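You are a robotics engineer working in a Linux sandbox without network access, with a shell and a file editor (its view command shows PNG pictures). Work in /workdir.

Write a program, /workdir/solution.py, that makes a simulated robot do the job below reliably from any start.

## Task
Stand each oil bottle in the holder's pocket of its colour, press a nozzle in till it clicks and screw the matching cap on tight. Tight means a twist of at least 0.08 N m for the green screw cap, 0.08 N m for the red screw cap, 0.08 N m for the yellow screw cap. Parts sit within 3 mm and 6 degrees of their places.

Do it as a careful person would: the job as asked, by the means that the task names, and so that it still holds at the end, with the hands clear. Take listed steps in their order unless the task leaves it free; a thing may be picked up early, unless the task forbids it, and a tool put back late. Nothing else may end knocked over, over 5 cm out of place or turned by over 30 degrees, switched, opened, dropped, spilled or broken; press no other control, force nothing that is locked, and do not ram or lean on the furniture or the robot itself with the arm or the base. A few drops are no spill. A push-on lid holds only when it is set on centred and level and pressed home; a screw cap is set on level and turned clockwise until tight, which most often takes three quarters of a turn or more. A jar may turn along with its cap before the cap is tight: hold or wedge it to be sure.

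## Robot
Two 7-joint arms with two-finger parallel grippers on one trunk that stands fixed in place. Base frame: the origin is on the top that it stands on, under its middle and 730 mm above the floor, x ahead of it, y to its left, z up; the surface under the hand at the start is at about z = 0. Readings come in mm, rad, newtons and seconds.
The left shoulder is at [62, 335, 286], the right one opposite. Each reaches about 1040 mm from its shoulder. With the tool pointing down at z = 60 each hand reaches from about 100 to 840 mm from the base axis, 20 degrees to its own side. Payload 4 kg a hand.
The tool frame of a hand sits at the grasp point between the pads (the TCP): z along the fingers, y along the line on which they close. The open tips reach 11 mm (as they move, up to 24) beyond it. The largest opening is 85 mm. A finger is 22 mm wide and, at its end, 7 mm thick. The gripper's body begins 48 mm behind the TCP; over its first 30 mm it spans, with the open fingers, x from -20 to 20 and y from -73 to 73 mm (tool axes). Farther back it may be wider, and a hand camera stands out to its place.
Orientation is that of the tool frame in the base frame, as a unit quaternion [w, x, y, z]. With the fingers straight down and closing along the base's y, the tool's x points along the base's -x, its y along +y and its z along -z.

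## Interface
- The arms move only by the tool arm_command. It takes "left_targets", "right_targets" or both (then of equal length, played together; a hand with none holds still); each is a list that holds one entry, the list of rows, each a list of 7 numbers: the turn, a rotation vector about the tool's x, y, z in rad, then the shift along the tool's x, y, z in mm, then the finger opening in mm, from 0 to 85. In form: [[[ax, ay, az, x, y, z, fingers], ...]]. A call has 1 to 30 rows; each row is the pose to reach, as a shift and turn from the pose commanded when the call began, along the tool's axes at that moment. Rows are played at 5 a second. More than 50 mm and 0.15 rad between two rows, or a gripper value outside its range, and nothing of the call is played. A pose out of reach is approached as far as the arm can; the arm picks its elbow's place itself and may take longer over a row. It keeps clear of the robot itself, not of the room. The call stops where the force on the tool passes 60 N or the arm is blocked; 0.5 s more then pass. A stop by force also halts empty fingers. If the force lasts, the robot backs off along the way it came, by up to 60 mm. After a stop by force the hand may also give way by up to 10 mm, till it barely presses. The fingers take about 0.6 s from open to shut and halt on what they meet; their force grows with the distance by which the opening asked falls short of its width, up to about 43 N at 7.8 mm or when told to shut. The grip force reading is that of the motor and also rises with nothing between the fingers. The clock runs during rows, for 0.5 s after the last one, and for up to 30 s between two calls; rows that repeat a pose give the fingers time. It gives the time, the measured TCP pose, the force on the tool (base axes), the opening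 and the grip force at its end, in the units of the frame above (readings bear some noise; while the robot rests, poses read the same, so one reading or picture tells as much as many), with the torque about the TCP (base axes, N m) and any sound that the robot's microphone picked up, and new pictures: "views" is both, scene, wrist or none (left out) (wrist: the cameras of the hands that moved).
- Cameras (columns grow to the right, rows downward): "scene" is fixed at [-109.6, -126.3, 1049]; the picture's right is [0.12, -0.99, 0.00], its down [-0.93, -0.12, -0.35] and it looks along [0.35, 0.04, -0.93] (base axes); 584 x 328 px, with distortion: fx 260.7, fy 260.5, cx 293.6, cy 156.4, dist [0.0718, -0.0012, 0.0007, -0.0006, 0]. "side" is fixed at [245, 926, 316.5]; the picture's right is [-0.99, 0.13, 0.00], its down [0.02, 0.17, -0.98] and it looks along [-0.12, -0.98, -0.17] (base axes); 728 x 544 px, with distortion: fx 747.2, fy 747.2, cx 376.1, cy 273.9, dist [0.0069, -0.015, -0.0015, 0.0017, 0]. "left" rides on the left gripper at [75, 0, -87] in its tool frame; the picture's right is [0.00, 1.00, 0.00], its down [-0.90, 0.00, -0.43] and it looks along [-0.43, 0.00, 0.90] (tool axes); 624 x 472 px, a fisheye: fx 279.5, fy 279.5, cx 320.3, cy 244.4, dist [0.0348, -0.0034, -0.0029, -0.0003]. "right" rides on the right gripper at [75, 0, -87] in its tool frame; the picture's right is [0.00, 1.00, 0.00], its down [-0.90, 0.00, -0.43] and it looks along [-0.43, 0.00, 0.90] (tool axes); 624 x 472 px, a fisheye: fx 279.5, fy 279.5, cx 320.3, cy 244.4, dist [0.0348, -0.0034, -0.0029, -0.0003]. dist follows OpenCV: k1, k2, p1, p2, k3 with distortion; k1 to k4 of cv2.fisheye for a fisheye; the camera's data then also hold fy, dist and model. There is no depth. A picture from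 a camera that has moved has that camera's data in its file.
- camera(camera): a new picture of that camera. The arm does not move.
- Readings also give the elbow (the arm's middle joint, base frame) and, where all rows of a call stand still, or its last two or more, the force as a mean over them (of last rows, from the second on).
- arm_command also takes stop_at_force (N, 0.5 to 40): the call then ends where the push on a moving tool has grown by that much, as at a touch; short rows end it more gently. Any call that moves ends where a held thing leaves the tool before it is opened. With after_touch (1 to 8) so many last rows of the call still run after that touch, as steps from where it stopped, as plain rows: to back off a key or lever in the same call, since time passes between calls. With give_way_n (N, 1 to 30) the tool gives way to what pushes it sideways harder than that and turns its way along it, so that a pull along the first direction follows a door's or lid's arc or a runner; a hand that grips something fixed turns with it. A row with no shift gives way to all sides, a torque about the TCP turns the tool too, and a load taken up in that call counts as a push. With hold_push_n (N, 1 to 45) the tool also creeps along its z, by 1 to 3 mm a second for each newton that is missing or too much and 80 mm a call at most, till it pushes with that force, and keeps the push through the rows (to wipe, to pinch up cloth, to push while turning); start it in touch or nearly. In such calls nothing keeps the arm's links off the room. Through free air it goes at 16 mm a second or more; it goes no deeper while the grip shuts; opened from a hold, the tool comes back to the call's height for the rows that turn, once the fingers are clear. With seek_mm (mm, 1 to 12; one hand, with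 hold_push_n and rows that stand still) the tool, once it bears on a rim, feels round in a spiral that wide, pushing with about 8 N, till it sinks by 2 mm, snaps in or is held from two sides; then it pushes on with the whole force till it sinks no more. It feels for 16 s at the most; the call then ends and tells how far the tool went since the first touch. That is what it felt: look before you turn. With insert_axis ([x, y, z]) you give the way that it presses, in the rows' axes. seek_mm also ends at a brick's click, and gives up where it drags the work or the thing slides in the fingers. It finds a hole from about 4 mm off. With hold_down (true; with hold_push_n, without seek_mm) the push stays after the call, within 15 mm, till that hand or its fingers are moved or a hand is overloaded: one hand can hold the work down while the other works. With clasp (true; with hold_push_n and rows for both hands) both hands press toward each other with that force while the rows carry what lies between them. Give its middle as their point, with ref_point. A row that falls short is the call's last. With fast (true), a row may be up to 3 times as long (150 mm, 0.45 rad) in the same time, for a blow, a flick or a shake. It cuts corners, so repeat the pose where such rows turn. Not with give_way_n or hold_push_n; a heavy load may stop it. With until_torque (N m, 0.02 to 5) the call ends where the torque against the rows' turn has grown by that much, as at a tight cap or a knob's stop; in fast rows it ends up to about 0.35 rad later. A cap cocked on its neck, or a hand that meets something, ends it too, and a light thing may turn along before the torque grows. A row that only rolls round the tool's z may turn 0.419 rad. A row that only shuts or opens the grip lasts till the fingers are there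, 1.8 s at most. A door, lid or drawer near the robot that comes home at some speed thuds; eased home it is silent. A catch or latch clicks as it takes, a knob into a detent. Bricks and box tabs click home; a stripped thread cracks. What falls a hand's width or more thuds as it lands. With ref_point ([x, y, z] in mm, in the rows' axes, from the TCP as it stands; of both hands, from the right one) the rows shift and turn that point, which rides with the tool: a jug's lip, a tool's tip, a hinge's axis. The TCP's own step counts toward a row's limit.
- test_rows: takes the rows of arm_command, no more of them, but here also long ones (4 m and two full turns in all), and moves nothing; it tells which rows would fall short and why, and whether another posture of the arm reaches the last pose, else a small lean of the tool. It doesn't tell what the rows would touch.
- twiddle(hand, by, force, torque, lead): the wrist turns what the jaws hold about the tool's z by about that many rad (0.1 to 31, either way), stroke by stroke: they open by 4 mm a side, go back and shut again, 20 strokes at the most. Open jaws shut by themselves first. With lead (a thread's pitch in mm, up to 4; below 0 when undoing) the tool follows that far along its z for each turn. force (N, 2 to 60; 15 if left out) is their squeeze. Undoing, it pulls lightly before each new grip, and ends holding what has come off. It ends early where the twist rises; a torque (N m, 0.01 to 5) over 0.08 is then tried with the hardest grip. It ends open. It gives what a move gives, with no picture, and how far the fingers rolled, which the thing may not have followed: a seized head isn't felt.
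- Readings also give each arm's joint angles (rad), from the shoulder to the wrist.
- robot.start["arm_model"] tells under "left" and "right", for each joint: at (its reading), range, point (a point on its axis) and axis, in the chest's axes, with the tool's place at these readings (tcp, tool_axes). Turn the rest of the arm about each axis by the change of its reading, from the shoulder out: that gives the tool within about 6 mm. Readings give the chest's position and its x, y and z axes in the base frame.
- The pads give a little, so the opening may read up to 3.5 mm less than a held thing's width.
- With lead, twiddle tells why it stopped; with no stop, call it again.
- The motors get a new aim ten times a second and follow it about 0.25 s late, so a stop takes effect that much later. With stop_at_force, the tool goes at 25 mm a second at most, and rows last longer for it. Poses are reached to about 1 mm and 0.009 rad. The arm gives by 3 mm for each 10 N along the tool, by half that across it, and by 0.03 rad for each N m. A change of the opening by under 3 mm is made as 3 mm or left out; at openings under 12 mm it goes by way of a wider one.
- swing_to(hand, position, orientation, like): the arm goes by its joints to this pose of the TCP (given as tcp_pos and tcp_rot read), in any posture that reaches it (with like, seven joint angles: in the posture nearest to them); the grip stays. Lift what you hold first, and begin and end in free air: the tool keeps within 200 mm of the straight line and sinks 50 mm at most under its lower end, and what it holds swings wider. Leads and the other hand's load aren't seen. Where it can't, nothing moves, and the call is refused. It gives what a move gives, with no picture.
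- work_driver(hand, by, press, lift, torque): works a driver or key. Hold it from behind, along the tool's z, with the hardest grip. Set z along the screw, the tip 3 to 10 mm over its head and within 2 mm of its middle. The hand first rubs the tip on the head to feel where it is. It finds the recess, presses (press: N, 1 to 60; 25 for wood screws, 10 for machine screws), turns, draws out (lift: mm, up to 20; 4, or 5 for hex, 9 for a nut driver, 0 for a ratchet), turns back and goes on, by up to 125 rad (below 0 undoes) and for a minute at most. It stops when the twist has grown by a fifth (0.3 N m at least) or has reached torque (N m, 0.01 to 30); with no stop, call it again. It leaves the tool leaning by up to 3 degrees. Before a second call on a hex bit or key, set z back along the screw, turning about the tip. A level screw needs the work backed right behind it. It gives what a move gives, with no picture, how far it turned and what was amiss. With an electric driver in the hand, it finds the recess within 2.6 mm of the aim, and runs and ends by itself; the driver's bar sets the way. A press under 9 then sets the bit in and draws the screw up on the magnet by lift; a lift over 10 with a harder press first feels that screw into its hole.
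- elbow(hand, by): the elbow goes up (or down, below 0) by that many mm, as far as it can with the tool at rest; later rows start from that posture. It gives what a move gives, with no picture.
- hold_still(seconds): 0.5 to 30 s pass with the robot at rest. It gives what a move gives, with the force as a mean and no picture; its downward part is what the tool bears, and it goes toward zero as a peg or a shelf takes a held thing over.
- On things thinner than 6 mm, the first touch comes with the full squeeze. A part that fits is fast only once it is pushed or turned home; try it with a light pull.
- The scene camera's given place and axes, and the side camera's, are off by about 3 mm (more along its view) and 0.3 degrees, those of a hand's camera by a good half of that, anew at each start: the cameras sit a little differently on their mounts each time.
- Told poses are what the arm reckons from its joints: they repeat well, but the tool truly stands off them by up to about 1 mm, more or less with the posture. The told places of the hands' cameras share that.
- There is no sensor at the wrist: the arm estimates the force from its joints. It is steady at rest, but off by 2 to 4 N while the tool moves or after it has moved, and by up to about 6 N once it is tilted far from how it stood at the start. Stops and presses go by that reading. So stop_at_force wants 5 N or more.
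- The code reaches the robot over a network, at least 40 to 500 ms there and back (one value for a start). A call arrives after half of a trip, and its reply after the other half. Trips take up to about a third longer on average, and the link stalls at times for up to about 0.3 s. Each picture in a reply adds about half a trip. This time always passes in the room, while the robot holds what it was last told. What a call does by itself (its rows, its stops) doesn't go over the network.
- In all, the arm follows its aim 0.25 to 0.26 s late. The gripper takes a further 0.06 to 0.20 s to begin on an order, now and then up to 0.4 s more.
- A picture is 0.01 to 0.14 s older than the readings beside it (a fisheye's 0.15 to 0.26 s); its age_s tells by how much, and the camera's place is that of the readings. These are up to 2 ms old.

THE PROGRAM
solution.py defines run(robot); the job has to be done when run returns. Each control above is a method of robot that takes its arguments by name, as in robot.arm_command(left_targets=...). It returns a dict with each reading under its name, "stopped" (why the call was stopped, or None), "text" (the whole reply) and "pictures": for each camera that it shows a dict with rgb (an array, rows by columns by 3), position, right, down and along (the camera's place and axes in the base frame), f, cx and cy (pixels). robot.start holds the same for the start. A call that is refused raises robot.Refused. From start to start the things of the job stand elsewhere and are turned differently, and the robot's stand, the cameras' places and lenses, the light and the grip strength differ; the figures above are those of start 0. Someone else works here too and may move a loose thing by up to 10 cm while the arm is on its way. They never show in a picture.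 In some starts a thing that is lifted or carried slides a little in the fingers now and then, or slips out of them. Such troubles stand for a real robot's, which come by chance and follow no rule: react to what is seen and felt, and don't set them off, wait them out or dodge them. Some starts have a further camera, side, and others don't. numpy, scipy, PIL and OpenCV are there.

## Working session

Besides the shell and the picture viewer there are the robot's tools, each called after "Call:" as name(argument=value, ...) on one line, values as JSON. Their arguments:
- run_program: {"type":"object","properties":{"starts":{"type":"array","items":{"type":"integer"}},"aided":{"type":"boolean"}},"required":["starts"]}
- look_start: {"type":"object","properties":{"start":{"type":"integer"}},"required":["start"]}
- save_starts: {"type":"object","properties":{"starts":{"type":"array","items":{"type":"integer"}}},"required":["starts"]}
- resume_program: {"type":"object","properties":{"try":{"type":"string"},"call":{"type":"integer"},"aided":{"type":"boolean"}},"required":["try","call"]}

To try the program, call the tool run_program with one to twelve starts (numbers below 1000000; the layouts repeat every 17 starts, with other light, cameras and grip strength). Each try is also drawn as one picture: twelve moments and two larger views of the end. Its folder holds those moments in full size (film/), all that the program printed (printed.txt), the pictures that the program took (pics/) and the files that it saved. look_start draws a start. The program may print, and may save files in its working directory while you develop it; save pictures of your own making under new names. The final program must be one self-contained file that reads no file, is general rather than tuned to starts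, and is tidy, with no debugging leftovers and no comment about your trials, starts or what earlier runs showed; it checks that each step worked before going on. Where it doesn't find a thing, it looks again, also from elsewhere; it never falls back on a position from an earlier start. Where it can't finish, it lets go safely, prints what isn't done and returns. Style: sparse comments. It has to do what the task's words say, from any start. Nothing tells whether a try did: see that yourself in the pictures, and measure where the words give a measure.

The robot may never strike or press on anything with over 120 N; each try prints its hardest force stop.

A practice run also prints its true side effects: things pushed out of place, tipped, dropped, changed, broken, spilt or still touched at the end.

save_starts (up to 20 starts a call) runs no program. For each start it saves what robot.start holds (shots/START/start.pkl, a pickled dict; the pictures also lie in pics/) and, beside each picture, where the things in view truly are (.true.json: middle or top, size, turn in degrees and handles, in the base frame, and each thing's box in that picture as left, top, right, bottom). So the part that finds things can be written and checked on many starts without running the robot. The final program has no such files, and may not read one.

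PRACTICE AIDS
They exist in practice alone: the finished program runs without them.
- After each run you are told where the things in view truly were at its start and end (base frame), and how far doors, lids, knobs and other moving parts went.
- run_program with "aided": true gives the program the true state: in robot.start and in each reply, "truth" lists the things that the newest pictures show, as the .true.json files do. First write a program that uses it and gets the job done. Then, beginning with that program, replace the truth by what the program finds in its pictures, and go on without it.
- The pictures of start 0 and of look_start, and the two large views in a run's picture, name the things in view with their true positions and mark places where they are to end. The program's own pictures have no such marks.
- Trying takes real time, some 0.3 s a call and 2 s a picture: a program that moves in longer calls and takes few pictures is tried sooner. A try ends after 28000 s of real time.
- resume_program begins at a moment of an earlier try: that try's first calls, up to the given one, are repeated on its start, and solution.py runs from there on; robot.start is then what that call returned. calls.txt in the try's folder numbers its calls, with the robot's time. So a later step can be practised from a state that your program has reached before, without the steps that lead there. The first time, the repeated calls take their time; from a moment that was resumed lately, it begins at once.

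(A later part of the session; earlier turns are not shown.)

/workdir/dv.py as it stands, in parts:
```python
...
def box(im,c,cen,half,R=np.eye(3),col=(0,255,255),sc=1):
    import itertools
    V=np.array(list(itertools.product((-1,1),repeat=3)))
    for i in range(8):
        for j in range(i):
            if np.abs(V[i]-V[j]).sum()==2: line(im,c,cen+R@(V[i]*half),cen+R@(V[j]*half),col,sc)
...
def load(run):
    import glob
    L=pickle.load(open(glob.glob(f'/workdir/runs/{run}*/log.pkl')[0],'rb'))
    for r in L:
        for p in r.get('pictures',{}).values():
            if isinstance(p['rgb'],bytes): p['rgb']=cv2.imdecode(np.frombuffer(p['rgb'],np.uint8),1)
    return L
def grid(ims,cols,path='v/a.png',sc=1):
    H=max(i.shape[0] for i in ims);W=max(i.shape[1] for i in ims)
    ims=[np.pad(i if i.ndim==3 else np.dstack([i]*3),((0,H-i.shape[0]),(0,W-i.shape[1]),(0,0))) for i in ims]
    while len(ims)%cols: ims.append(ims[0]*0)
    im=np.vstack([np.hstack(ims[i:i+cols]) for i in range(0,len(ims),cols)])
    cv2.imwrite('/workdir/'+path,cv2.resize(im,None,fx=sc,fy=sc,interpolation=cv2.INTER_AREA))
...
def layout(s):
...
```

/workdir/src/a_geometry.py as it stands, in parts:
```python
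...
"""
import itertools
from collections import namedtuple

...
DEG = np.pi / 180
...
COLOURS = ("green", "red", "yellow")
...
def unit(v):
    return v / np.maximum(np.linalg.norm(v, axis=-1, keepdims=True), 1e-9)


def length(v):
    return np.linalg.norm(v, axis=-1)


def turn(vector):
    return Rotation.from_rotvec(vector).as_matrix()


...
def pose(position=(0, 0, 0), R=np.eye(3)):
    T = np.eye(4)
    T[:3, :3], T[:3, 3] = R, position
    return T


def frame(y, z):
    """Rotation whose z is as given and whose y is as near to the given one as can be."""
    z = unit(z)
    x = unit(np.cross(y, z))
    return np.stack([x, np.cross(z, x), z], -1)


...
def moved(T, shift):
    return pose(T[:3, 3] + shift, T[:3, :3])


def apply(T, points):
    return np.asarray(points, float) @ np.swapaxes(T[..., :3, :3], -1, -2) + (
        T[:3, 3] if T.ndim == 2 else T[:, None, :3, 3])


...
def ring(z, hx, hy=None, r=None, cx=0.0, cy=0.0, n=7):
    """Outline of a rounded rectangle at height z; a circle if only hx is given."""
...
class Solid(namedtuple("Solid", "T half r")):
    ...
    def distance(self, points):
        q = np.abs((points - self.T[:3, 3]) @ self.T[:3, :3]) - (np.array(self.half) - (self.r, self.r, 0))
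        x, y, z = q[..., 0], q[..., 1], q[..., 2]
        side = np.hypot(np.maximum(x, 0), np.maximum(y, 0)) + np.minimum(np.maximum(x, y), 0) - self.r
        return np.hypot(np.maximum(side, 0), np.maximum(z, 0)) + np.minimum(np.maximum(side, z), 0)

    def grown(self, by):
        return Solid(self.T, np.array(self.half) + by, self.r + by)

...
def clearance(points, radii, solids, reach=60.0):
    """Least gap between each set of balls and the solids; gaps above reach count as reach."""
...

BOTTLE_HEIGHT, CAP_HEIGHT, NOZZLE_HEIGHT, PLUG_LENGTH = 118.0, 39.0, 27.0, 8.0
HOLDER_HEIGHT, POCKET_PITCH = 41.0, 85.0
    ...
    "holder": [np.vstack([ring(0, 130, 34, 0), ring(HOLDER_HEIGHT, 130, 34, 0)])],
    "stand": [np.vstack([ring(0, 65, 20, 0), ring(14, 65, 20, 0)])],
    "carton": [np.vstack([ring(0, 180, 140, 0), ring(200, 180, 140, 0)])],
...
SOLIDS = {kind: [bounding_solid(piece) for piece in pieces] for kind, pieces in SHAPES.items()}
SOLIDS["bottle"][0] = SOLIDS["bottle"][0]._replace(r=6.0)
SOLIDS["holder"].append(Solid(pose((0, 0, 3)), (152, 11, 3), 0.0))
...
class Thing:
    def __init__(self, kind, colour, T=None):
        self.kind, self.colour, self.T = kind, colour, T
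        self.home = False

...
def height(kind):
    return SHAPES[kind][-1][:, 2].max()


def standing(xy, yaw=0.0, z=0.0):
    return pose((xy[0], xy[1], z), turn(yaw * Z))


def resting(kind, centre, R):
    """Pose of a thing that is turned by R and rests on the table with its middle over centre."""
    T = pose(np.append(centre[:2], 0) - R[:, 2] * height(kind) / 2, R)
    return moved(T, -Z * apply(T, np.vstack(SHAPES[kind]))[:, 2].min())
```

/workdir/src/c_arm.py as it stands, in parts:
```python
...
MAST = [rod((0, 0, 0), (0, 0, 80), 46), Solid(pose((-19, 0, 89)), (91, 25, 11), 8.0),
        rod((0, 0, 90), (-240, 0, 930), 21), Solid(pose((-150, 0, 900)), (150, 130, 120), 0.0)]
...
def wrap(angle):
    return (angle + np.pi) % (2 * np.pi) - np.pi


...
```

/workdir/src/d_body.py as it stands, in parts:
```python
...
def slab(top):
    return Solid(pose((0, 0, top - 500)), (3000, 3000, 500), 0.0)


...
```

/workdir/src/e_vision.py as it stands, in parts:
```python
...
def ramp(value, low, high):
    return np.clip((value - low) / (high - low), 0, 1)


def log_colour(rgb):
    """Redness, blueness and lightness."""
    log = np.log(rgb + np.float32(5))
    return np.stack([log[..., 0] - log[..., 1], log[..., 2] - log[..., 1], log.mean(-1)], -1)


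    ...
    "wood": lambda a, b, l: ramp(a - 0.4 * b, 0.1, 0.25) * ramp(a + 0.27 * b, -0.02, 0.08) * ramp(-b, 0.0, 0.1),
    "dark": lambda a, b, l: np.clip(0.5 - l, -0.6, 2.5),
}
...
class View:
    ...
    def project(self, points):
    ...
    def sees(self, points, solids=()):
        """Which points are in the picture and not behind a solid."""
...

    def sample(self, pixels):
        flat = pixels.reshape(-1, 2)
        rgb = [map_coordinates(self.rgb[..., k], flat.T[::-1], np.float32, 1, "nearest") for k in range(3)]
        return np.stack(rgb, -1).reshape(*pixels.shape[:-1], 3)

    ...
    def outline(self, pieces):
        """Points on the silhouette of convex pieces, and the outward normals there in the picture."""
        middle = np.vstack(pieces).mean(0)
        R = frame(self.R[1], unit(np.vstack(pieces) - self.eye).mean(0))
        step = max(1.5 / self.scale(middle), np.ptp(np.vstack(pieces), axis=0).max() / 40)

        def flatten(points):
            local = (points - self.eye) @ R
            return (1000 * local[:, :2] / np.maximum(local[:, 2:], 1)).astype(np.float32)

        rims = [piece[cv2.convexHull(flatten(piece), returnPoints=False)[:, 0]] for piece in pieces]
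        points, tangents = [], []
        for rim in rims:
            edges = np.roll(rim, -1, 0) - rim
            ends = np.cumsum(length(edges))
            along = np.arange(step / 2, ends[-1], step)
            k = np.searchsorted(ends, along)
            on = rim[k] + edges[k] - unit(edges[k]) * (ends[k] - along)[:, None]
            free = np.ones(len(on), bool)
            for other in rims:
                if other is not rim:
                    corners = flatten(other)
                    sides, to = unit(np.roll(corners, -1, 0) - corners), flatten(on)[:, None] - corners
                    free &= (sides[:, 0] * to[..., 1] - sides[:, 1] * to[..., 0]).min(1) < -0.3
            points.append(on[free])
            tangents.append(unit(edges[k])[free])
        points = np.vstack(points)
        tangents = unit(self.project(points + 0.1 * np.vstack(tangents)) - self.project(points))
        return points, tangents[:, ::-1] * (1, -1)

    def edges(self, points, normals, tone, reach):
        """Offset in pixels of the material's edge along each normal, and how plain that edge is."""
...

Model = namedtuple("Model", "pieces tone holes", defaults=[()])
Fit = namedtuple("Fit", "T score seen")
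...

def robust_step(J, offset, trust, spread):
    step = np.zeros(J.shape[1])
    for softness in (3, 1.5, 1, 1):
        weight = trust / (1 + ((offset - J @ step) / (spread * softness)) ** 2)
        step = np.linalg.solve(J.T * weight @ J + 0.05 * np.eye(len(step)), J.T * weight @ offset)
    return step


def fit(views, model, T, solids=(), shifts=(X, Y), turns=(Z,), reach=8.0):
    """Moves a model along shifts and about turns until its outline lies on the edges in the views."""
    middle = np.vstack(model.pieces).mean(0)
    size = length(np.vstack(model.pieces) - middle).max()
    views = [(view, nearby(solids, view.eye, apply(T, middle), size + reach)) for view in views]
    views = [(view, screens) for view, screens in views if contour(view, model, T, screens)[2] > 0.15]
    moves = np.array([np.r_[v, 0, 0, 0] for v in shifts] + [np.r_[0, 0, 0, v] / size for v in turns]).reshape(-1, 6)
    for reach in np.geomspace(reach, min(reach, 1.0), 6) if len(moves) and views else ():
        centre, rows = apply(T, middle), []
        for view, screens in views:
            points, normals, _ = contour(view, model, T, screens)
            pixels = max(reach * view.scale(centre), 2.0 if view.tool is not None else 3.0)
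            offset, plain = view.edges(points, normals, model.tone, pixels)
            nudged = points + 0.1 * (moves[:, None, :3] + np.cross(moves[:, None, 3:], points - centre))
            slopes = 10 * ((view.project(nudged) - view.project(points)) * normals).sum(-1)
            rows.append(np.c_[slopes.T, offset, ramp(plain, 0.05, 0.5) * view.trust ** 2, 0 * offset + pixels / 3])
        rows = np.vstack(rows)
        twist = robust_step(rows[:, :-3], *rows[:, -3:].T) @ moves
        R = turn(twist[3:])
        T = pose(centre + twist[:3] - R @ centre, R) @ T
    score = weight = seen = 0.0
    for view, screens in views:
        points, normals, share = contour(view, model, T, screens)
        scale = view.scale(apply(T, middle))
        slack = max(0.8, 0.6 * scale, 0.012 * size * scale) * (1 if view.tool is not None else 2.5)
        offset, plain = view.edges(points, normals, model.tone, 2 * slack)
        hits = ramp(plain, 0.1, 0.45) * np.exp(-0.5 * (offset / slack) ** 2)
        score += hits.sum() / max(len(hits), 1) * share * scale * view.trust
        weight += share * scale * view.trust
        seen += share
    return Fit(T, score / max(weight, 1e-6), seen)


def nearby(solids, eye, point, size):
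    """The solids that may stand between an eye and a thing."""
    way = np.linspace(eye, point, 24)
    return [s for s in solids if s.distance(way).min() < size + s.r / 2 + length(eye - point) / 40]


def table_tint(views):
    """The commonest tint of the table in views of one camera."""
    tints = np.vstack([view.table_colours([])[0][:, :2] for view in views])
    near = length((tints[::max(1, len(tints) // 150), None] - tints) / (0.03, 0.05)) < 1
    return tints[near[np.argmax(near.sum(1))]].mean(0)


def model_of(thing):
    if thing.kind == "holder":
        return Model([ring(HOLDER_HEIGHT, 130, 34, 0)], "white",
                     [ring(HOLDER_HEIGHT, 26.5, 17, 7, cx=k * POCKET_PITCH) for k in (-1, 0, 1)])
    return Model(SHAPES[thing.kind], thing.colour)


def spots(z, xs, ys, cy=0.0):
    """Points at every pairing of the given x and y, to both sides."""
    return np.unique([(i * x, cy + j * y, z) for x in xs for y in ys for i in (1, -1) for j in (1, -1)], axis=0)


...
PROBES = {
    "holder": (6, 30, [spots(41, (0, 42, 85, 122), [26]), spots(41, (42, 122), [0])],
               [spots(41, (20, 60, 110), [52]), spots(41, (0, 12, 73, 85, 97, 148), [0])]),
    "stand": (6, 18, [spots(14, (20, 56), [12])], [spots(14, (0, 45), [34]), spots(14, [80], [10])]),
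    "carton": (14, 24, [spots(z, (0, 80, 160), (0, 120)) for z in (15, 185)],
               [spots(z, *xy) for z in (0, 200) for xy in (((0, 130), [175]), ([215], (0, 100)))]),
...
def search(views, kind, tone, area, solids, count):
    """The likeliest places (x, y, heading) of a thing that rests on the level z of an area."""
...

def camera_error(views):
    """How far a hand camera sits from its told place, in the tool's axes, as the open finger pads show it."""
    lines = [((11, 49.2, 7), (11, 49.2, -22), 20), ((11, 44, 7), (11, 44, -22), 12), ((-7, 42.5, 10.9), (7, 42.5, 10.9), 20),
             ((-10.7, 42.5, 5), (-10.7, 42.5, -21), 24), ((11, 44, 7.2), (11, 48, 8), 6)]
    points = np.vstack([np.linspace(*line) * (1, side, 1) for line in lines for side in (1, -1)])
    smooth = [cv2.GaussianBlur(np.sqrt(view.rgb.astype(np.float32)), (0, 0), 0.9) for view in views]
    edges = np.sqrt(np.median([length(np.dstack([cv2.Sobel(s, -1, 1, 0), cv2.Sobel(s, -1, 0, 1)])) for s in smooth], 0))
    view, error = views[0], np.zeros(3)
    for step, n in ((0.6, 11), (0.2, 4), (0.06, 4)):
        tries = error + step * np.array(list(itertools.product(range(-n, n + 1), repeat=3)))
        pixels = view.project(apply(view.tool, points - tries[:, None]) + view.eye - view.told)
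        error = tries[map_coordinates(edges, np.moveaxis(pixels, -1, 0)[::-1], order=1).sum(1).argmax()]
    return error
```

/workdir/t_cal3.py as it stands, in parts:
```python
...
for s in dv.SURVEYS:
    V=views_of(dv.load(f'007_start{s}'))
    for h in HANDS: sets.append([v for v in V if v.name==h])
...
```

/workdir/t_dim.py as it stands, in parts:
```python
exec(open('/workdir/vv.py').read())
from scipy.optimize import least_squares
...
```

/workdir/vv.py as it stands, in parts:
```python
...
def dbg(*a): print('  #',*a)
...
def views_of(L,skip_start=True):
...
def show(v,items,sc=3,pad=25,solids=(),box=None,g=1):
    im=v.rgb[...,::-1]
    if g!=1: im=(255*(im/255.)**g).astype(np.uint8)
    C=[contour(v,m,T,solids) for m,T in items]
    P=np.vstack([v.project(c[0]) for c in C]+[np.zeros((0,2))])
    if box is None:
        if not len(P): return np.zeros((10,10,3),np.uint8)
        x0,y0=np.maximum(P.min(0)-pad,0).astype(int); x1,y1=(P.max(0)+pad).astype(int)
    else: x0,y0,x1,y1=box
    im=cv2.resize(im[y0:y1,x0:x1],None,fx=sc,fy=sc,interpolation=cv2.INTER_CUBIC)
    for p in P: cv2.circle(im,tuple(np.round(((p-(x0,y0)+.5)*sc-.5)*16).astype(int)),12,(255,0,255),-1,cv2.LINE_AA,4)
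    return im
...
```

View /workdir/v/a.png

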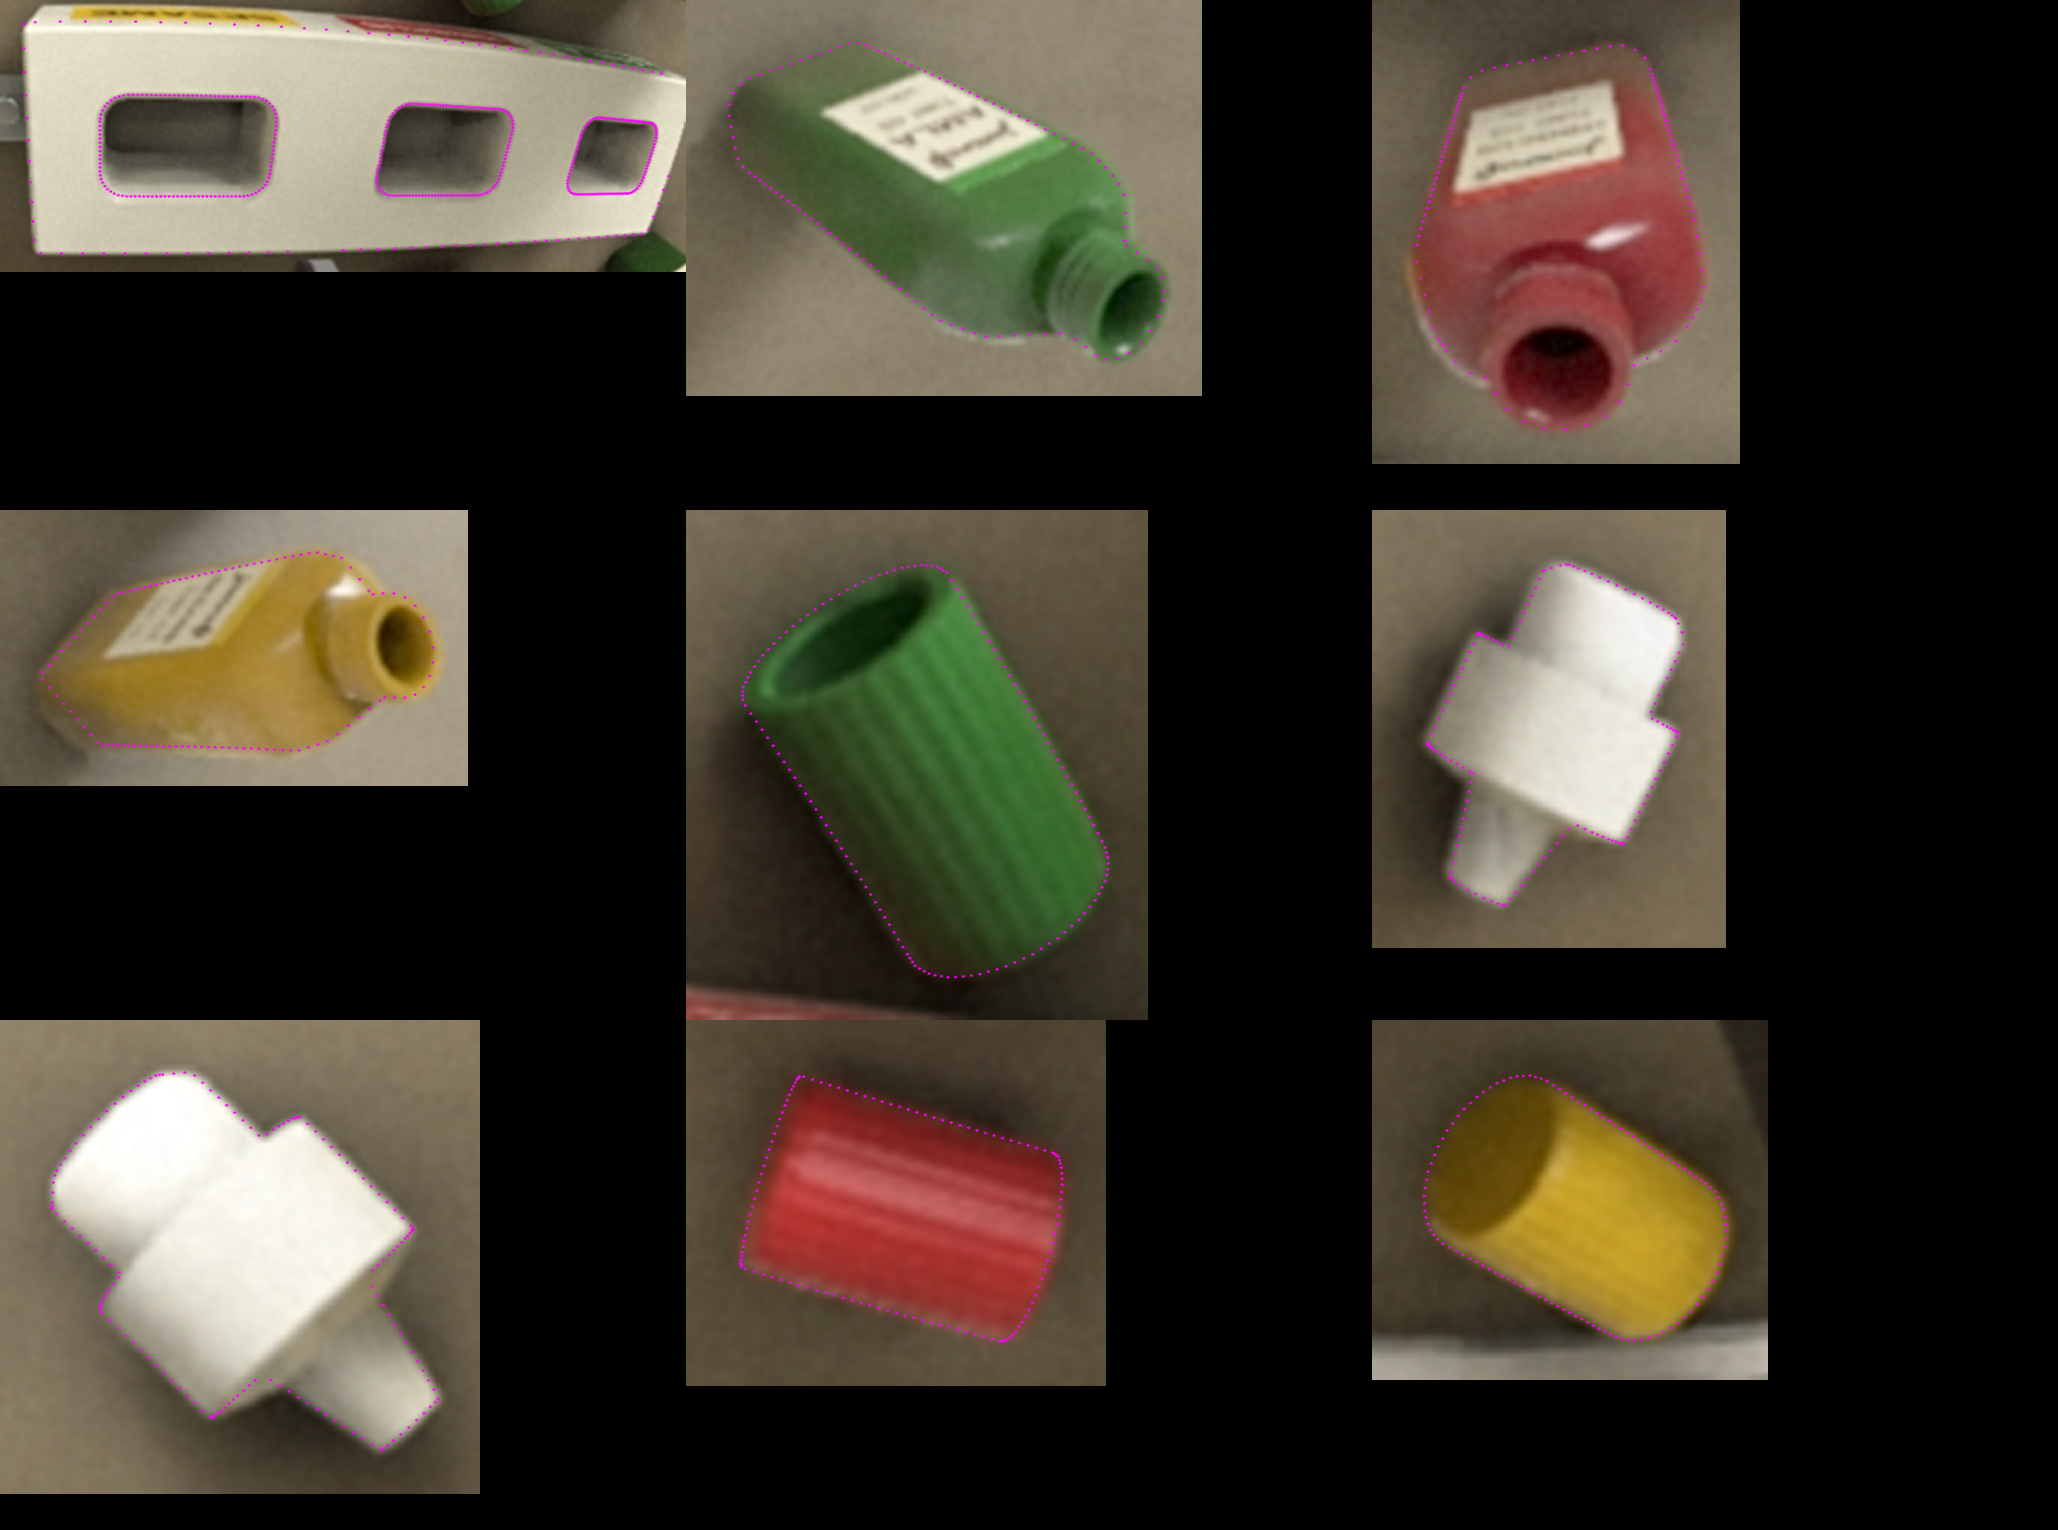

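```bash
cd /workdir && python3 - <<'EOF'
p='/workdir/src/a_geometry.py'; s=open(p).read()
a=s.index("BOTTLE_HEIGHT, CAP"); b=s.index('    "stand": [np')
s=s[:a]+'''BOTTLE_HEIGHT, CAP_HEIGHT, NOZZLE_HEIGHT, PLUG_LENGTH = 118.0, 38.5, 27.0, 8.0
HOLDER_HEIGHT, POCKET_PITCH = 41.0, 85.0

# Each shape is a list of convex pieces; its origin is the middle of its foot.
SHAPES = {
    "bottle": [np.vstack([ring(0, 22.4, 13.4, 7.5), ring(86, 22.4, 13.4, 7.5), ring(94, 20, 13, 8.5), ring(103, 11.5)]),
               np.vstack([ring(103, 9.7), ring(BOTTLE_HEIGHT, 9.7)])],
    "cap": [np.vstack([ring(0, 14.1), ring(37.5, 14.1), ring(CAP_HEIGHT, 13.2)])],
    "nozzle": [np.vstack([ring(0, 5.1), ring(1.2, 6.3), ring(PLUG_LENGTH, 6.3)]),
               np.vstack([ring(PLUG_LENGTH, 9), ring(18, 9)]),
               np.vstack([ring(18, 4.7), ring(NOZZLE_HEIGHT, 2.6)])],
    "holder": [np.vstack([ring(0, 130, 35, 0), ring(HOLDER_HEIGHT, 130, 35, 0)])],
'''+s[b:]
s=s.replace('''SOLIDS["bottle"][0] = SOLIDS["bottle"][0]._replace(r=6.0)''','''SOLIDS["bottle"][0] = SOLIDS["bottle"][0]._replace(r=6.0).grown(0.6)''')
s=s.replace('''def resting(kind, centre, R):
    """Pose of a thing that is turned by R and rests on the table with its middle over centre."""
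    T = pose(np.append(centre[:2], 0) - R[:, 2] * height(kind) / 2, R)
    return moved(T, -Z * apply(T, np.vstack(SHAPES[kind]))[:, 2].min())''','''def resting(kind, centre, R, level=0.0):
    """Pose of a thing that is turned by R and rests on a level with its middle over centre."""
    T = pose(np.append(centre[:2], 0) - R[:, 2] * height(kind) / 2, R)
    return moved(T, Z * (level - apply(T, np.vstack(SHAPES[kind]))[:, 2].min()))''')
open(p,'w').write(s)
p='/workdir/src/e_vision.py'; s=open(p).read()
s=s.replace('''"dark": lambda a, b, l: np.clip(0.5 - l, -0.6, 2.5),''','''"light": lambda a, b, l: 5 + 1.5 * l,''')
a=s.index("Model = namedtuple"); b=s.index("def robust_step")
s=s[:a]+'''HOLES = {"bottle": [ring(BOTTLE_HEIGHT, 6.5)],
         "holder": [ring(HOLDER_HEIGHT, 24.8, 15.3, 7.5, cx=k * POCKET_PITCH) for k in (-1, 0, 1)]}
Model = namedtuple("Model", "pieces tone holes")
Fit = namedtuple("Fit", "T score seen")


def model_of(kind, colour):
    return Model(SHAPES[kind], colour, HOLES.get(kind, []))


def contour(view, model, T, solids):
    """The visible edges of a model as (points, normals, tone), and the share of its outline that is visible."""
    lines = [(*view.outline([apply(T, piece) for piece in model.pieces]), model.tone)]
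    for hole in model.holes:
        if unit(view.eye - apply(T, hole[0])) @ T[:3, 2] > 0.3:
            points, normals = view.outline([apply(T, hole)])
            lines.append((points, -normals, "light"))
    seen = [view.sees(points, solids) for points, _, _ in lines]
    return [(points[s], normals[s], tone) for (points, normals, tone), s in zip(lines, seen) if s.any()], seen[0].mean()


'''+s[b:]
a=s.index("def fit(views"); b=s.index("def nearby")
s=s[:a]+'''def fit(views, model, T, solids=(), shifts=(X, Y), turns=(Z,), reach=8.0):
    """Moves a model along shifts and about turns until its outline lies on the edges in the views."""
    middle = (np.vstack(model.pieces).min(0) + np.vstack(model.pieces).max(0)) / 2
    size = length(np.vstack(model.pieces) - middle).max()
    views = [view.narrowed(solids, apply(T, middle), size + reach) for view in views]
    views = [view for view in views if view.sees(apply(T, np.vstack(model.pieces))).any()]
    moves = np.array([np.r_[v, 0, 0, 0] for v in shifts] + [np.r_[0, 0, 0, v] / size for v in turns]).reshape(-1, 6)
    for reach in np.geomspace(reach, min(reach, 1.0), 6) if len(moves) else ():
        centre, rows = apply(T, middle), [np.zeros((0, len(moves) + 3))]
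        for view in views:
            pixels = max(reach * view.scale(centre), 2.0 if view.tool is not None else 3.0)
            for points, normals, tone in contour(view, model, T, ())[0]:
                offset, plain = view.edges(points, normals, tone, pixels)
                nudged = points + 0.1 * (moves[:, None, :3] + np.cross(moves[:, None, 3:], points - centre))
                slopes = 10 * ((view.project(nudged) - view.project(points)) * normals).sum(-1)
                rows.append(np.c_[slopes.T, offset, ramp(plain, 0.05, 0.5) * view.trust ** 2, 0 * offset + pixels / 3])
        rows = np.vstack(rows)
        twist = robust_step(rows[:, :-3], *rows[:, -3:].T) @ moves
        R = turn(twist[3:])
        T = pose(centre + twist[:3] - R @ centre, R) @ T
    score = weight = seen = 0.0
    for view in views:
        lines, share = contour(view, model, T, ())
        scale = view.scale(apply(T, middle))
        slack = max(0.8, 0.6 * scale, 0.012 * size * scale) * (1 if view.tool is not None else 2.5)
        if share > 0.15:
            offset, plain = view.edges(*lines[0], 2 * slack)
            score += np.mean(ramp(plain, 0.1, 0.45) * np.exp(-0.5 * (offset / slack) ** 2)) * share * scale * view.trust
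            weight += share * scale * view.trust
            seen += share
    return Fit(T, score / max(weight, 1e-6), seen)


'''+s[s.index("def table_tint"):]
a=s.index("def model_of(thing)"); b=s.index("def spots(")
s=s[:a]+s[b:]
s=s.replace('''    def sample(self''','''    def narrowed(self, solids, point, size):
        """This view with just those screens and solids that may hide a thing at a point."""
        view, way = copy.copy(self), np.linspace(self.eye, point, 24)
        view.screens = [s for s in self.screens + list(solids)
                        if s.distance(way).min() < size + s.r / 2 + length(self.eye - point) / 40]
        return view

    def sample(self''')
s=s.replace('''def camera_error(''','''def open_end(views, T, solids):
    """Evidence that the foot of a cap is its open end; below zero, its top is."""
    evidence = 0.0
    for z, sign in ((0.0, 1), (CAP_HEIGHT, -1)):
        rim, inside = apply(T, ring(z, 12.5)), apply(T, np.vstack([ring(z, 3, n=3), ring(z, 7, n=4)]))
        for view in views:
            facing = -sign * unit(view.eye - rim.mean(0)) @ T[:3, 2]
            if facing > 0.2 and view.sees(inside, solids).mean() > 0.8:
                light = [log_colour(view.sample(view.project(points)))[:, 2] for points in (rim, inside)]
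                depth = np.clip(np.median(light[0]) - np.median(light[1]), 0, 0.44)
                dbg('end', sign, view.name, round(facing, 2), round(view.scale(rim[0]), 2), round(np.median(light[0]) - np.median(light[1]), 2)) if VERB else 0  #DBG
                evidence += sign * (depth / 0.22 - 1) * min(1, (facing * view.scale(rim[0]) / 0.5) ** 2) * view.trust
    return evidence


VERB = False  #DBG
def camera_error(''')
open(p,'w').write(s)
p='/workdir/src/a_geometry.py'; s=open(p).read()
s=s.replace("import itertools\n","import copy\nimport itertools\n")
open(p,'w').write(s)
p='/workdir/vv.py'; s=open(p).read()
s=s.replace("C=[contour(v,m,T,solids) for m,T in items]","C=[c for m,T in items for c in contour(v,m,T,solids)[0]]")
open(p,'w').write(s)
EOF
cat > src/f_scene.py <<'EOF'
# ---------------------------------------------------------------- where things are

FIXTURE_AREA = ((0, 1100), (-850, 850), 0.0)
PART_AREA = ((-80, 860), (-620, 700), 0.0)
SURE = 0.45


def lying(count, y=Z):
    return [turn(k * np.pi / 4 * Z) @ frame(y, X) for k in range(count)]


# The ways in which a part may rest, the usual ones first.
POSTURES = {"bottle": [[turn(k * np.pi / 4 * Z) for k in range(4)], lying(8) + lying(8, Y)],
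            "cap": [lying(4) + [np.eye(3)]], "nozzle": [lying(8) + [np.eye(3)]]}


class Scene:
    """What is known of the things on the table."""

    def __init__(self):
        self.fixtures = [Thing("leaflet", "white"), Thing("carton", "wood"), Thing("holder", "white"),
                         Thing("stand", "wood")]
        self.holder = self.fixtures[2]
        self.bottles = [Thing("bottle", colour) for colour in COLOURS]
        self.caps = [Thing("cap", colour) for colour in COLOURS]
        self.nozzles = [Thing("nozzle", "white") for _ in COLOURS]
        self.parts = self.bottles + self.caps + self.nozzles
        self.things = self.fixtures + self.parts

    def solids(self, *without):
        return [s for thing in self.things if thing.T is not None and thing not in without for s in thing.solids()]

    def missing(self):
        return [thing for thing in self.things if thing.T is None]

    def fit(self, views, thing, T, reach=8.0):
        screens = self.solids(thing) + ([slab(3)] if thing is self.holder else [])
        spin = () if thing.kind in ("cap", "nozzle") and abs(T[2, 2]) > 0.9 else (Z,)
        return fit(views, model_of(thing.kind, thing.colour), T, screens, turns=spin, reach=reach)

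    def has_room(self, thing, T):
        core = apply(T, 0.5 * np.vstack(SHAPES[thing.kind]) + Z * height(thing.kind) / 4)
        return clearance(core, 0.0, self.solids(thing) + MAST[:1]) > 0

    def sightings(self, views, thing, area):
        """Fits of a thing at the likeliest places in an area, the best first."""
        kind, level, screens = thing.kind, area[2], self.solids(thing)
        if thing in self.fixtures:
            screens = [s for other in self.fixtures if other.T is not None for s in other.solids()]
            places = search(views, kind, thing.colour, area, screens, 5)
            fits = [self.fit(views, thing, standing(place, place[2]), 3 * PROBES[kind][0]) for place in places]
            return sorted(fits, key=lambda f: -f.score)
        fits = []
        for postures, probe in zip(POSTURES[kind], (kind, "cap")):
            for place in search(views, probe, thing.colour, area, screens, 8 if kind == "nozzle" else 3):
                tries = [resting(kind, place, R, level) for R in postures]
                tries = [self.fit(views, thing, T, 8 if probe == kind else 25) for T in tries if self.has_room(thing, T)]
                fits += sorted(tries, key=lambda f: -f.score)[:1]
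            if any(f.score > SURE for f in fits):
                break
        return sorted(fits, key=lambda f: -f.score)

    def find(self, views, area=None):
        """Looks for all that is missing."""
        found = {}
        for thing in self.missing():
            if str(thing) not in found:
                found[str(thing)] = self.sightings(views, thing, area or (PART_AREA if thing in self.parts else FIXTURE_AREA))
                dbg(thing, [(round(f.score, 2), round(f.seen, 1)) for f in found[str(thing)]]) if VERB else 0  #DBG
            for f in found[str(thing)]:
                if f.score > SURE and f.seen > 0.8 and self.has_room(thing, f.T):
                    thing.T, thing.fit = f.T, f
                    self.orient(views, thing)
                    break

    def orient(self, views, thing):
        """Turns the pose of a cap end for end if the views call for it."""
        if thing.kind == "cap":
            thing.evidence += open_end(views, thing.T, self.solids(thing))
            if thing.evidence < 0:
                thing.T, thing.evidence = thing.T @ pose(Z * CAP_HEIGHT, turn(np.pi * Y)), -thing.evidence


EOF
sed -i 's/        self.home = False/        self.home, self.evidence = False, 0.0/' src/a_geometry.py
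cat > t_find.py <<'EOF'
exec(open('/workdir/vv.py').read())
VERB='v' in sys.argv
for s in [int(a) for a in sys.argv[1:] if a.isdigit()] or dv.SURVEYS:
    V=views_of(dv.load(f'007_start{s}')); lay=dv.layout(s); sc=Scene(); t0=time.time(); sc.find(V); out=f'{s} {time.time()-t0:.0f}s'
    for t in sc.things:
        if t.T is None: out+=f' [{t} MISSING]'; continue
        d,y=min(((t.centre[:2]-p[:2],y) for k,c,p,y in lay if k==t.kind and c==t.colour),key=lambda a:length(a[0]))
        ax=t.T[:,0] if t.upright else t.T[:,2]
        out+=f' {t.kind[0]}:{length(d):.1f}/{wrap(4*(np.arctan2(ax[1],ax[0])-y*DEG))/4/DEG:.0f}/{t.fit.score*100:.0f}'+(f'/e{t.evidence:.1f}' if t.kind=='cap' else '')+('U' if t.upright and t.kind in('cap','nozzle') else '')
    print(out,flush=True)
    dv.pickle.dump([(t.kind,t.colour,t.T) for t in sc.things],open(f'v/scene{s}.pkl','wb'))
EOF
(python3 t_find.py 17 18 19 20 22 24 & python3 t_find.py 25 28 29 30 31; wait)
```

```text
17 11s l:1.7/-1/70 c:0.9/0/87 h:1.0/-0/66 s:1.0/-1/69 b:2.7/-2/52 b:2.1/-6/53 b:1.5/-1/60 c:1.1/-1/72/e0.2 c:1.4/1/85/e0.1 c:1.3/0/69/e0.2 n:2.2/27/70 n:2.1/0/69 n:2.0/3/55
25 12s l:5.1/0/74 c:2.2/0/87 h:2.2/-0/76 s:2.2/0/72 b:2.4/3/50 b:1.0/8/55 b:0.7/9/53 c:1.7/1/76/e0.2 c:2.4/-0/78/e0.1 c:2.2/-1/70/e0.0 n:2.4/2/79 n:3.4/0/69 n:3.2/31/53U
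28 11s l:1.3/0/87 c:1.1/-0/85 h:0.8/-0/82 s:0.7/-0/76 b:1.7/-11/57 b:0.5/6/50 b:1.2/-1/63 c:1.2/-0/85/e0.2 c:0.2/-0/86/e0.4 c:0.4/-0/81/e0.3 n:1.2/0/78 n:1.1/-0/72 [white nozzle MISSING]
18 18s [white leaflet MISSING] [wood carton MISSING] h:1.1/-0/69 s:1.0/-0/65 [green bottle MISSING] b:1.1/-7/51 b:0.9/2/54 c:1.5/3/72/e1.1 c:1.1/0/77/e0.5 c:1.1/0/78/e0.9 n:5.2/-7/69U n:1.1/1/65 n:1.4/1/57
29 16s l:1.2/-0/70 c:1.9/-0/85 h:0.4/-0/77 s:0.7/-0/81 b:1.1/0/45 [red bottle MISSING] b:0.9/2/71 c:1.3/-1/76/e0.6 c:1.6/-1/76/e0.3 c:0.6/-0/80/e0.4 n:0.6/1/78 n:0.7/0/76 n:1.3/-0/76
19 11s l:0.7/-0/82 c:1.5/0/84 h:0.2/0/82 s:1.0/-0/71 b:0.9/6/47 b:0.8/1/55 b:0.6/3/56 c:1.8/0/82/e0.9 c:1.0/1/82/e0.6 c:0.9/-0/81/e0.0 n:0.8/-0/75 n:1.2/0/74 n:1.3/0/72
30 16s l:1.3/-1/80 c:1.1/0/84 h:1.6/-0/84 s:1.4/0/78 b:1.1/7/51 [red bottle MISSING] b:0.6/2/65 c:1.3/-1/86/e0.9 c:1.3/0/82/e0.7 c:1.7/-0/81/e0.2 n:1.3/-0/83 n:1.3/-22/82 n:1.6/-3/67
20 23s l:2.1/0/83 c:1.4/0/79 h:2.9/-0/80 s:2.4/-0/67 b:1.8/7/46 [red bottle MISSING] [yellow bottle MISSING] c:2.4/-0/70/e0.1 c:2.3/0/85/e0.0 c:2.5/-0/80/e0.6 n:2.5/-1/75 n:2.9/-0/71 n:2.2/-1/71
31 12s l:0.7/-0/67 c:1.2/-0/85 h:0.3/-0/73 s:1.1/-0/71 b:0.1/-8/59 b:2.3/2/55 b:2.0/0/75 c:0.6/-0/75/e0.1 c:1.0/-1/76/e0.1 c:1.0/0/67/e0.0 n:1.4/0/68 n:1.5/-0/65 n:1.6/-2/62
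22 12s l:1.7/0/76 c:0.6/-0/84 h:1.9/-0/87 s:0.8/0/81 b:2.6/5/48 b:2.3/-5/60 b:2.3/1/51 c:1.8/-1/87/e0.6 c:1.4/0/91/e0.3 c:0.5/0/83/e0.2 n:1.6/-0/86 n:2.1/0/78 n:2.2/-1/70
24 12s l:2.4/0/71 c:2.3/-0/67 h:0.6/-0/77 s:0.6/-0/77 b:0.6/-0/56 b:0.6/9/53 b:0.4/3/57 c:1.0/1/79/e0.1 c:0.8/-1/80/e0.2 c:0.8/0/70/e0.0 n:0.8/-0/74 n:1.0/-0/74 n:0.9/2/67
```

```bash
cd /workdir && cat > t_b.py <<'EOF'
exec(open('/workdir/vv.py').read())
ims=[]
for s,c in ((20,'red'),(20,'yellow'),(28,'green'),(29,'red')):
    V=views_of(dv.load(f'007_start{s}')); lay=dv.layout(s)
    _,_,p,y=next(o for o in lay if o[:2]==('bottle',c)); T=standing(p,y*DEG); m=model_of('bottle',c); n=0
    for v in V[1:]:
        if contour(v,m,T,[])[1]>.7 and n<4:
            n+=1; u=v.project(p).astype(int); box=(max(u[0]-40,0),max(u[1]-40,0),u[0]+40,u[1]+40)
            a=show(v,[(m,T)],3,box=box,g=.8); t=(v.tone(c,v.rgb)*255).astype(np.uint8)[box[1]:box[3],box[0]:box[2]]
            ims+=[a,cv2.resize(t,None,fx=3,fy=3,interpolation=cv2.INTER_CUBIC)]
    while len(ims)%8: ims.append(np.zeros((5,5),np.uint8))
dv.grid(ims,8)
EOF
python3 t_b.py
```

```text
(no output)
```

View /workdir/v/a.png

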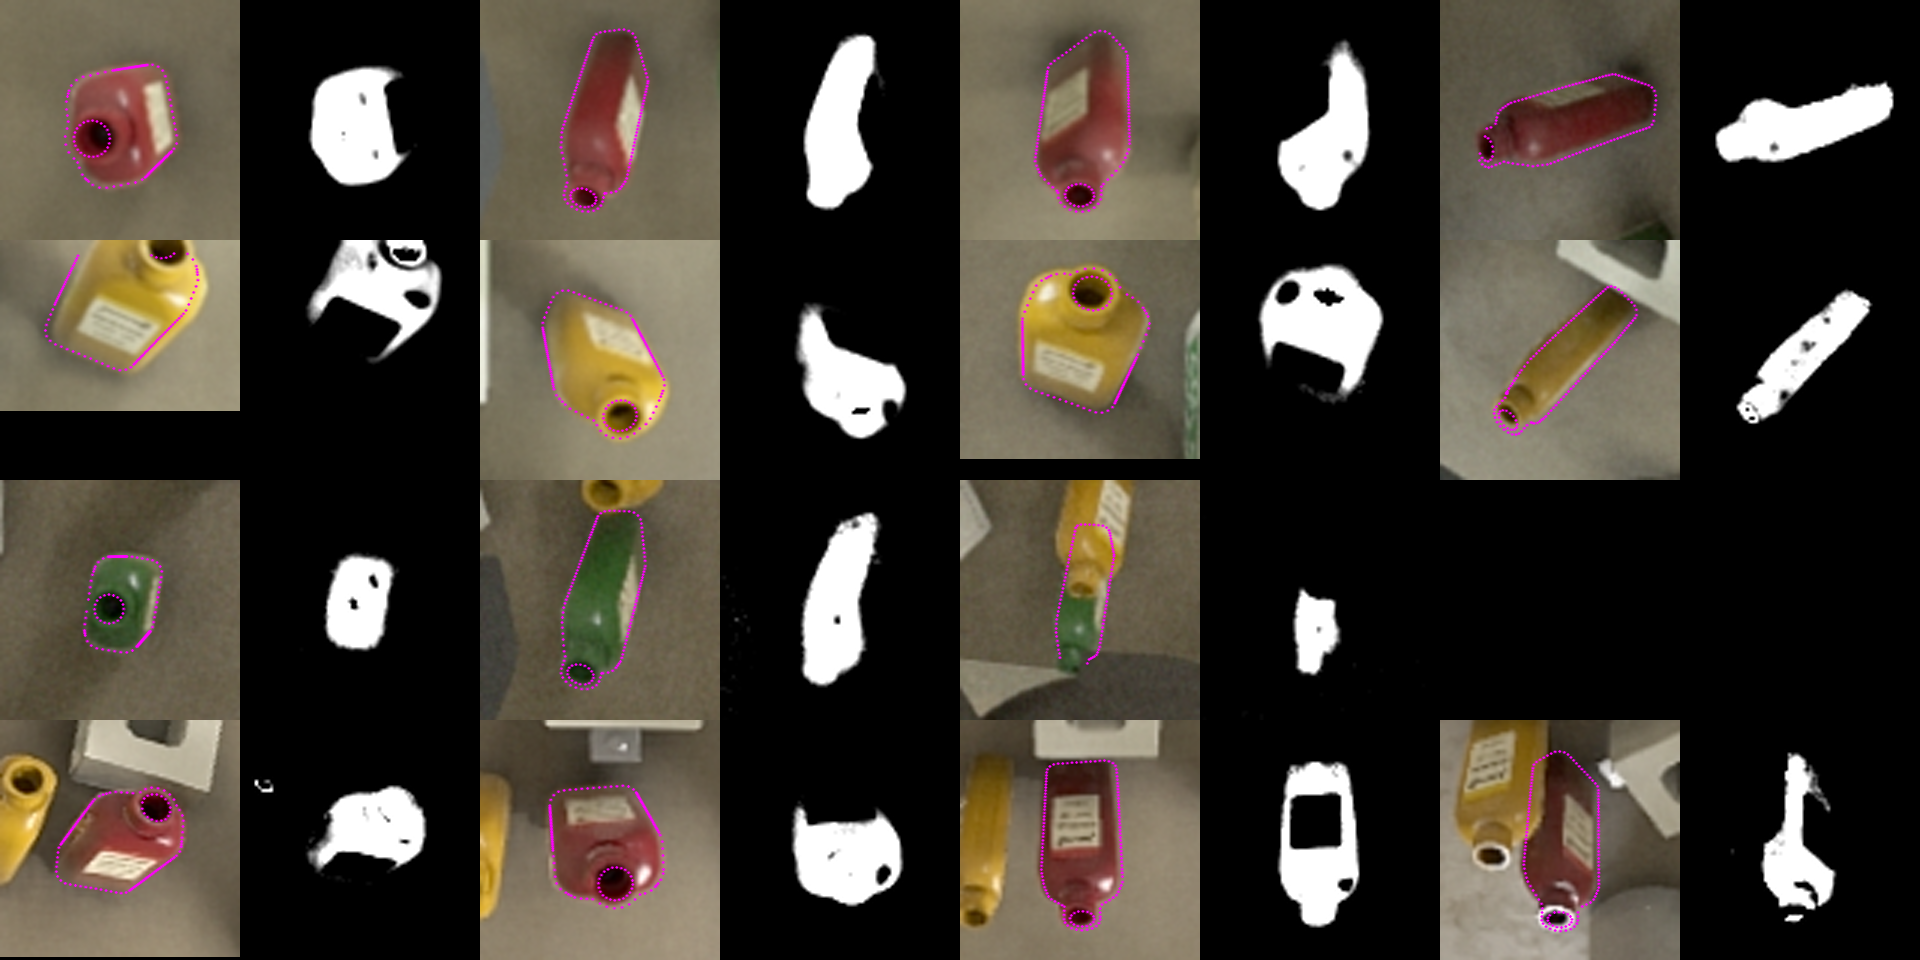

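```bash
cd /workdir && python3 - <<'EOF'
p='/workdir/src/e_vision.py'; s=open(p).read()
a=s.index("HOLES = {"); b=s.index("def robust_step")
s=s[:a]+'''# Flat patches with a plain edge: outline, the way they face, and their tone, or None for a dark hole.
MARKS = {"bottle": [(ring(BOTTLE_HEIGHT, 6.5), Z, None)]
         + [(np.array([(x, side * 14, z) for x in (-LW, LW) for z in (LZ0, LZ1)]), side * Y, "white") for side in (1, -1)],
         "holder": [(ring(HOLDER_HEIGHT, 24.8, 15.3, 7.5, cx=k * POCKET_PITCH), Z, None) for k in (-1, 0, 1)]}
# Below these heights an outline is blurred by shadows and reflections.
PLAIN_ABOVE = {"bottle": 65.0, "holder": 3.0}
Model = namedtuple("Model", "pieces tone marks above")
Fit = namedtuple("Fit", "T score seen")


def model_of(kind, colour):
    return Model(SHAPES[kind], colour, MARKS.get(kind, []), PLAIN_ABOVE.get(kind, -1.0))


def contour(view, model, T, solids=()):
    """The visible edges of a model as (points, normals, tone), and the share of them that is visible."""
    points, normals = view.outline([apply(T, piece) for piece in model.pieces])
    plain = (points - T[:3, 3]) @ T[:3, 2] > model.above
    lines = [(points[plain], normals[plain], model.tone)]
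    for corners, facing, tone in model.marks:
        if unit(view.eye - apply(T, corners.mean(0))) @ T[:3, :3] @ facing > (0.12 if tone else 0.3):
            points, normals = view.outline([apply(T, corners)])
            lines.append((points, normals, tone) if tone else (points, -normals, "light"))
    seen = [view.sees(points, solids) for points, _, _ in lines]
    lines = [(points[s], normals[s], tone) for (points, normals, tone), s in zip(lines, seen) if s.any()]
    return lines, np.concatenate(seen).sum() / max(sum(map(len, seen)), 1)


'''+s[b:]
s=s.replace("# Flat patches","LW, LZ0, LZ1 = 15.0, 25.0, 66.0\n# Flat patches")
s=s.replace("contour(view, model, T, ())","contour(view, model, T)")
s=s.replace("offset, plain = view.edges(*lines[0], 2 * slack)","offset, plain = np.hstack([view.edges(*line, 2 * slack) for line in lines])")
s=s.replace("step = max(1.5 / self.scale(middle), np.ptp(np.vstack(pieces), axis=0).max() / 40)","step = max(1.5 / self.scale(middle), np.ptp(np.vstack(pieces), axis=0).max() / 60)")
open(p,'w').write(s)
p='/workdir/src/f_scene.py'; s=open(p).read()
s=s.replace('''        screens = self.solids(thing) + ([slab(3)] if thing is self.holder else [])
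''','').replace("T, screens, turns=spin","T, self.solids(thing), turns=spin")
open(p,'w').write(s)
EOF
cat > t_b.py <<'EOF'
exec(open('/workdir/vv.py').read())
acc=[];face={1:[], -1:[]}
for s in dv.SURVEYS:
    V=views_of(dv.load(f'007_start{s}')); lay=dv.layout(s)
    W=[Thing(k,c,standing(p,y*DEG)) for k,c,p,y in lay if k not in('cap','nozzle')]
    for t in W:
        if t.kind!='bottle': continue
        S=[x for o in W if o is not t for x in o.solids()]
        for v in V[1:]:
            for side in (1,-1):
                c=apply(t.T,(0,14*side,45))
                if unit(v.eye-c)@t.T[:3,1]*side>.35 and v.sees(apply(t.T,[(x,14*side,z) for x in(-20,20) for z in (10,80)]),S).all():
                    P=apply(t.T,np.stack(np.meshgrid(np.arange(-25,25.1,.5),[14*side],np.arange(0,100,.5)),-1).reshape(-1,3))
                    face[side].append(v.tone('white',v.sample(v.project(P))).reshape(101,200))
for k,f in face.items():
    f=np.array(f); print(k,len(f),np.sort(f[:,40:60,70:110].mean((1,2)))[[0,3,len(f)//2]]); m=np.median(f,0); px=m[:,60:120].mean(1); pz=m[35:66].mean(0)
    g=np.gradient(px); print('x',-25+.5*g.argmax(),-25+.5*g.argmin()); g=np.gradient(pz); print('z',.5*g.argmax(),.5*g.argmin(),pz[::8])
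EOF
python3 t_b.py
```

```text
1 25 [-0.6  -0.24  0.08]
x -14.0 14.0
z 36.0 79.5 [-0.6  -0.6  -0.6  -0.6  -0.6  -0.6  -0.6  -0.6  -0.6  -0.37  0.08  0.22  0.23  0.19  0.17  0.15  0.15  0.27  0.18  0.06 -0.51 -0.6  -0.6  -0.6  -0.6 ]
-1 19 [-0.07  0.04  0.28]
x -13.5 15.5
z 33.5 78.0 [-0.6  -0.6  -0.6  -0.6  -0.6  -0.6  -0.6  -0.6  -0.6  -0.    0.21  0.37  0.35  0.3   0.34  0.19  0.35  0.45  0.2   0.2  -0.59 -0.6  -0.6  -0.6  -0.6 ]
```

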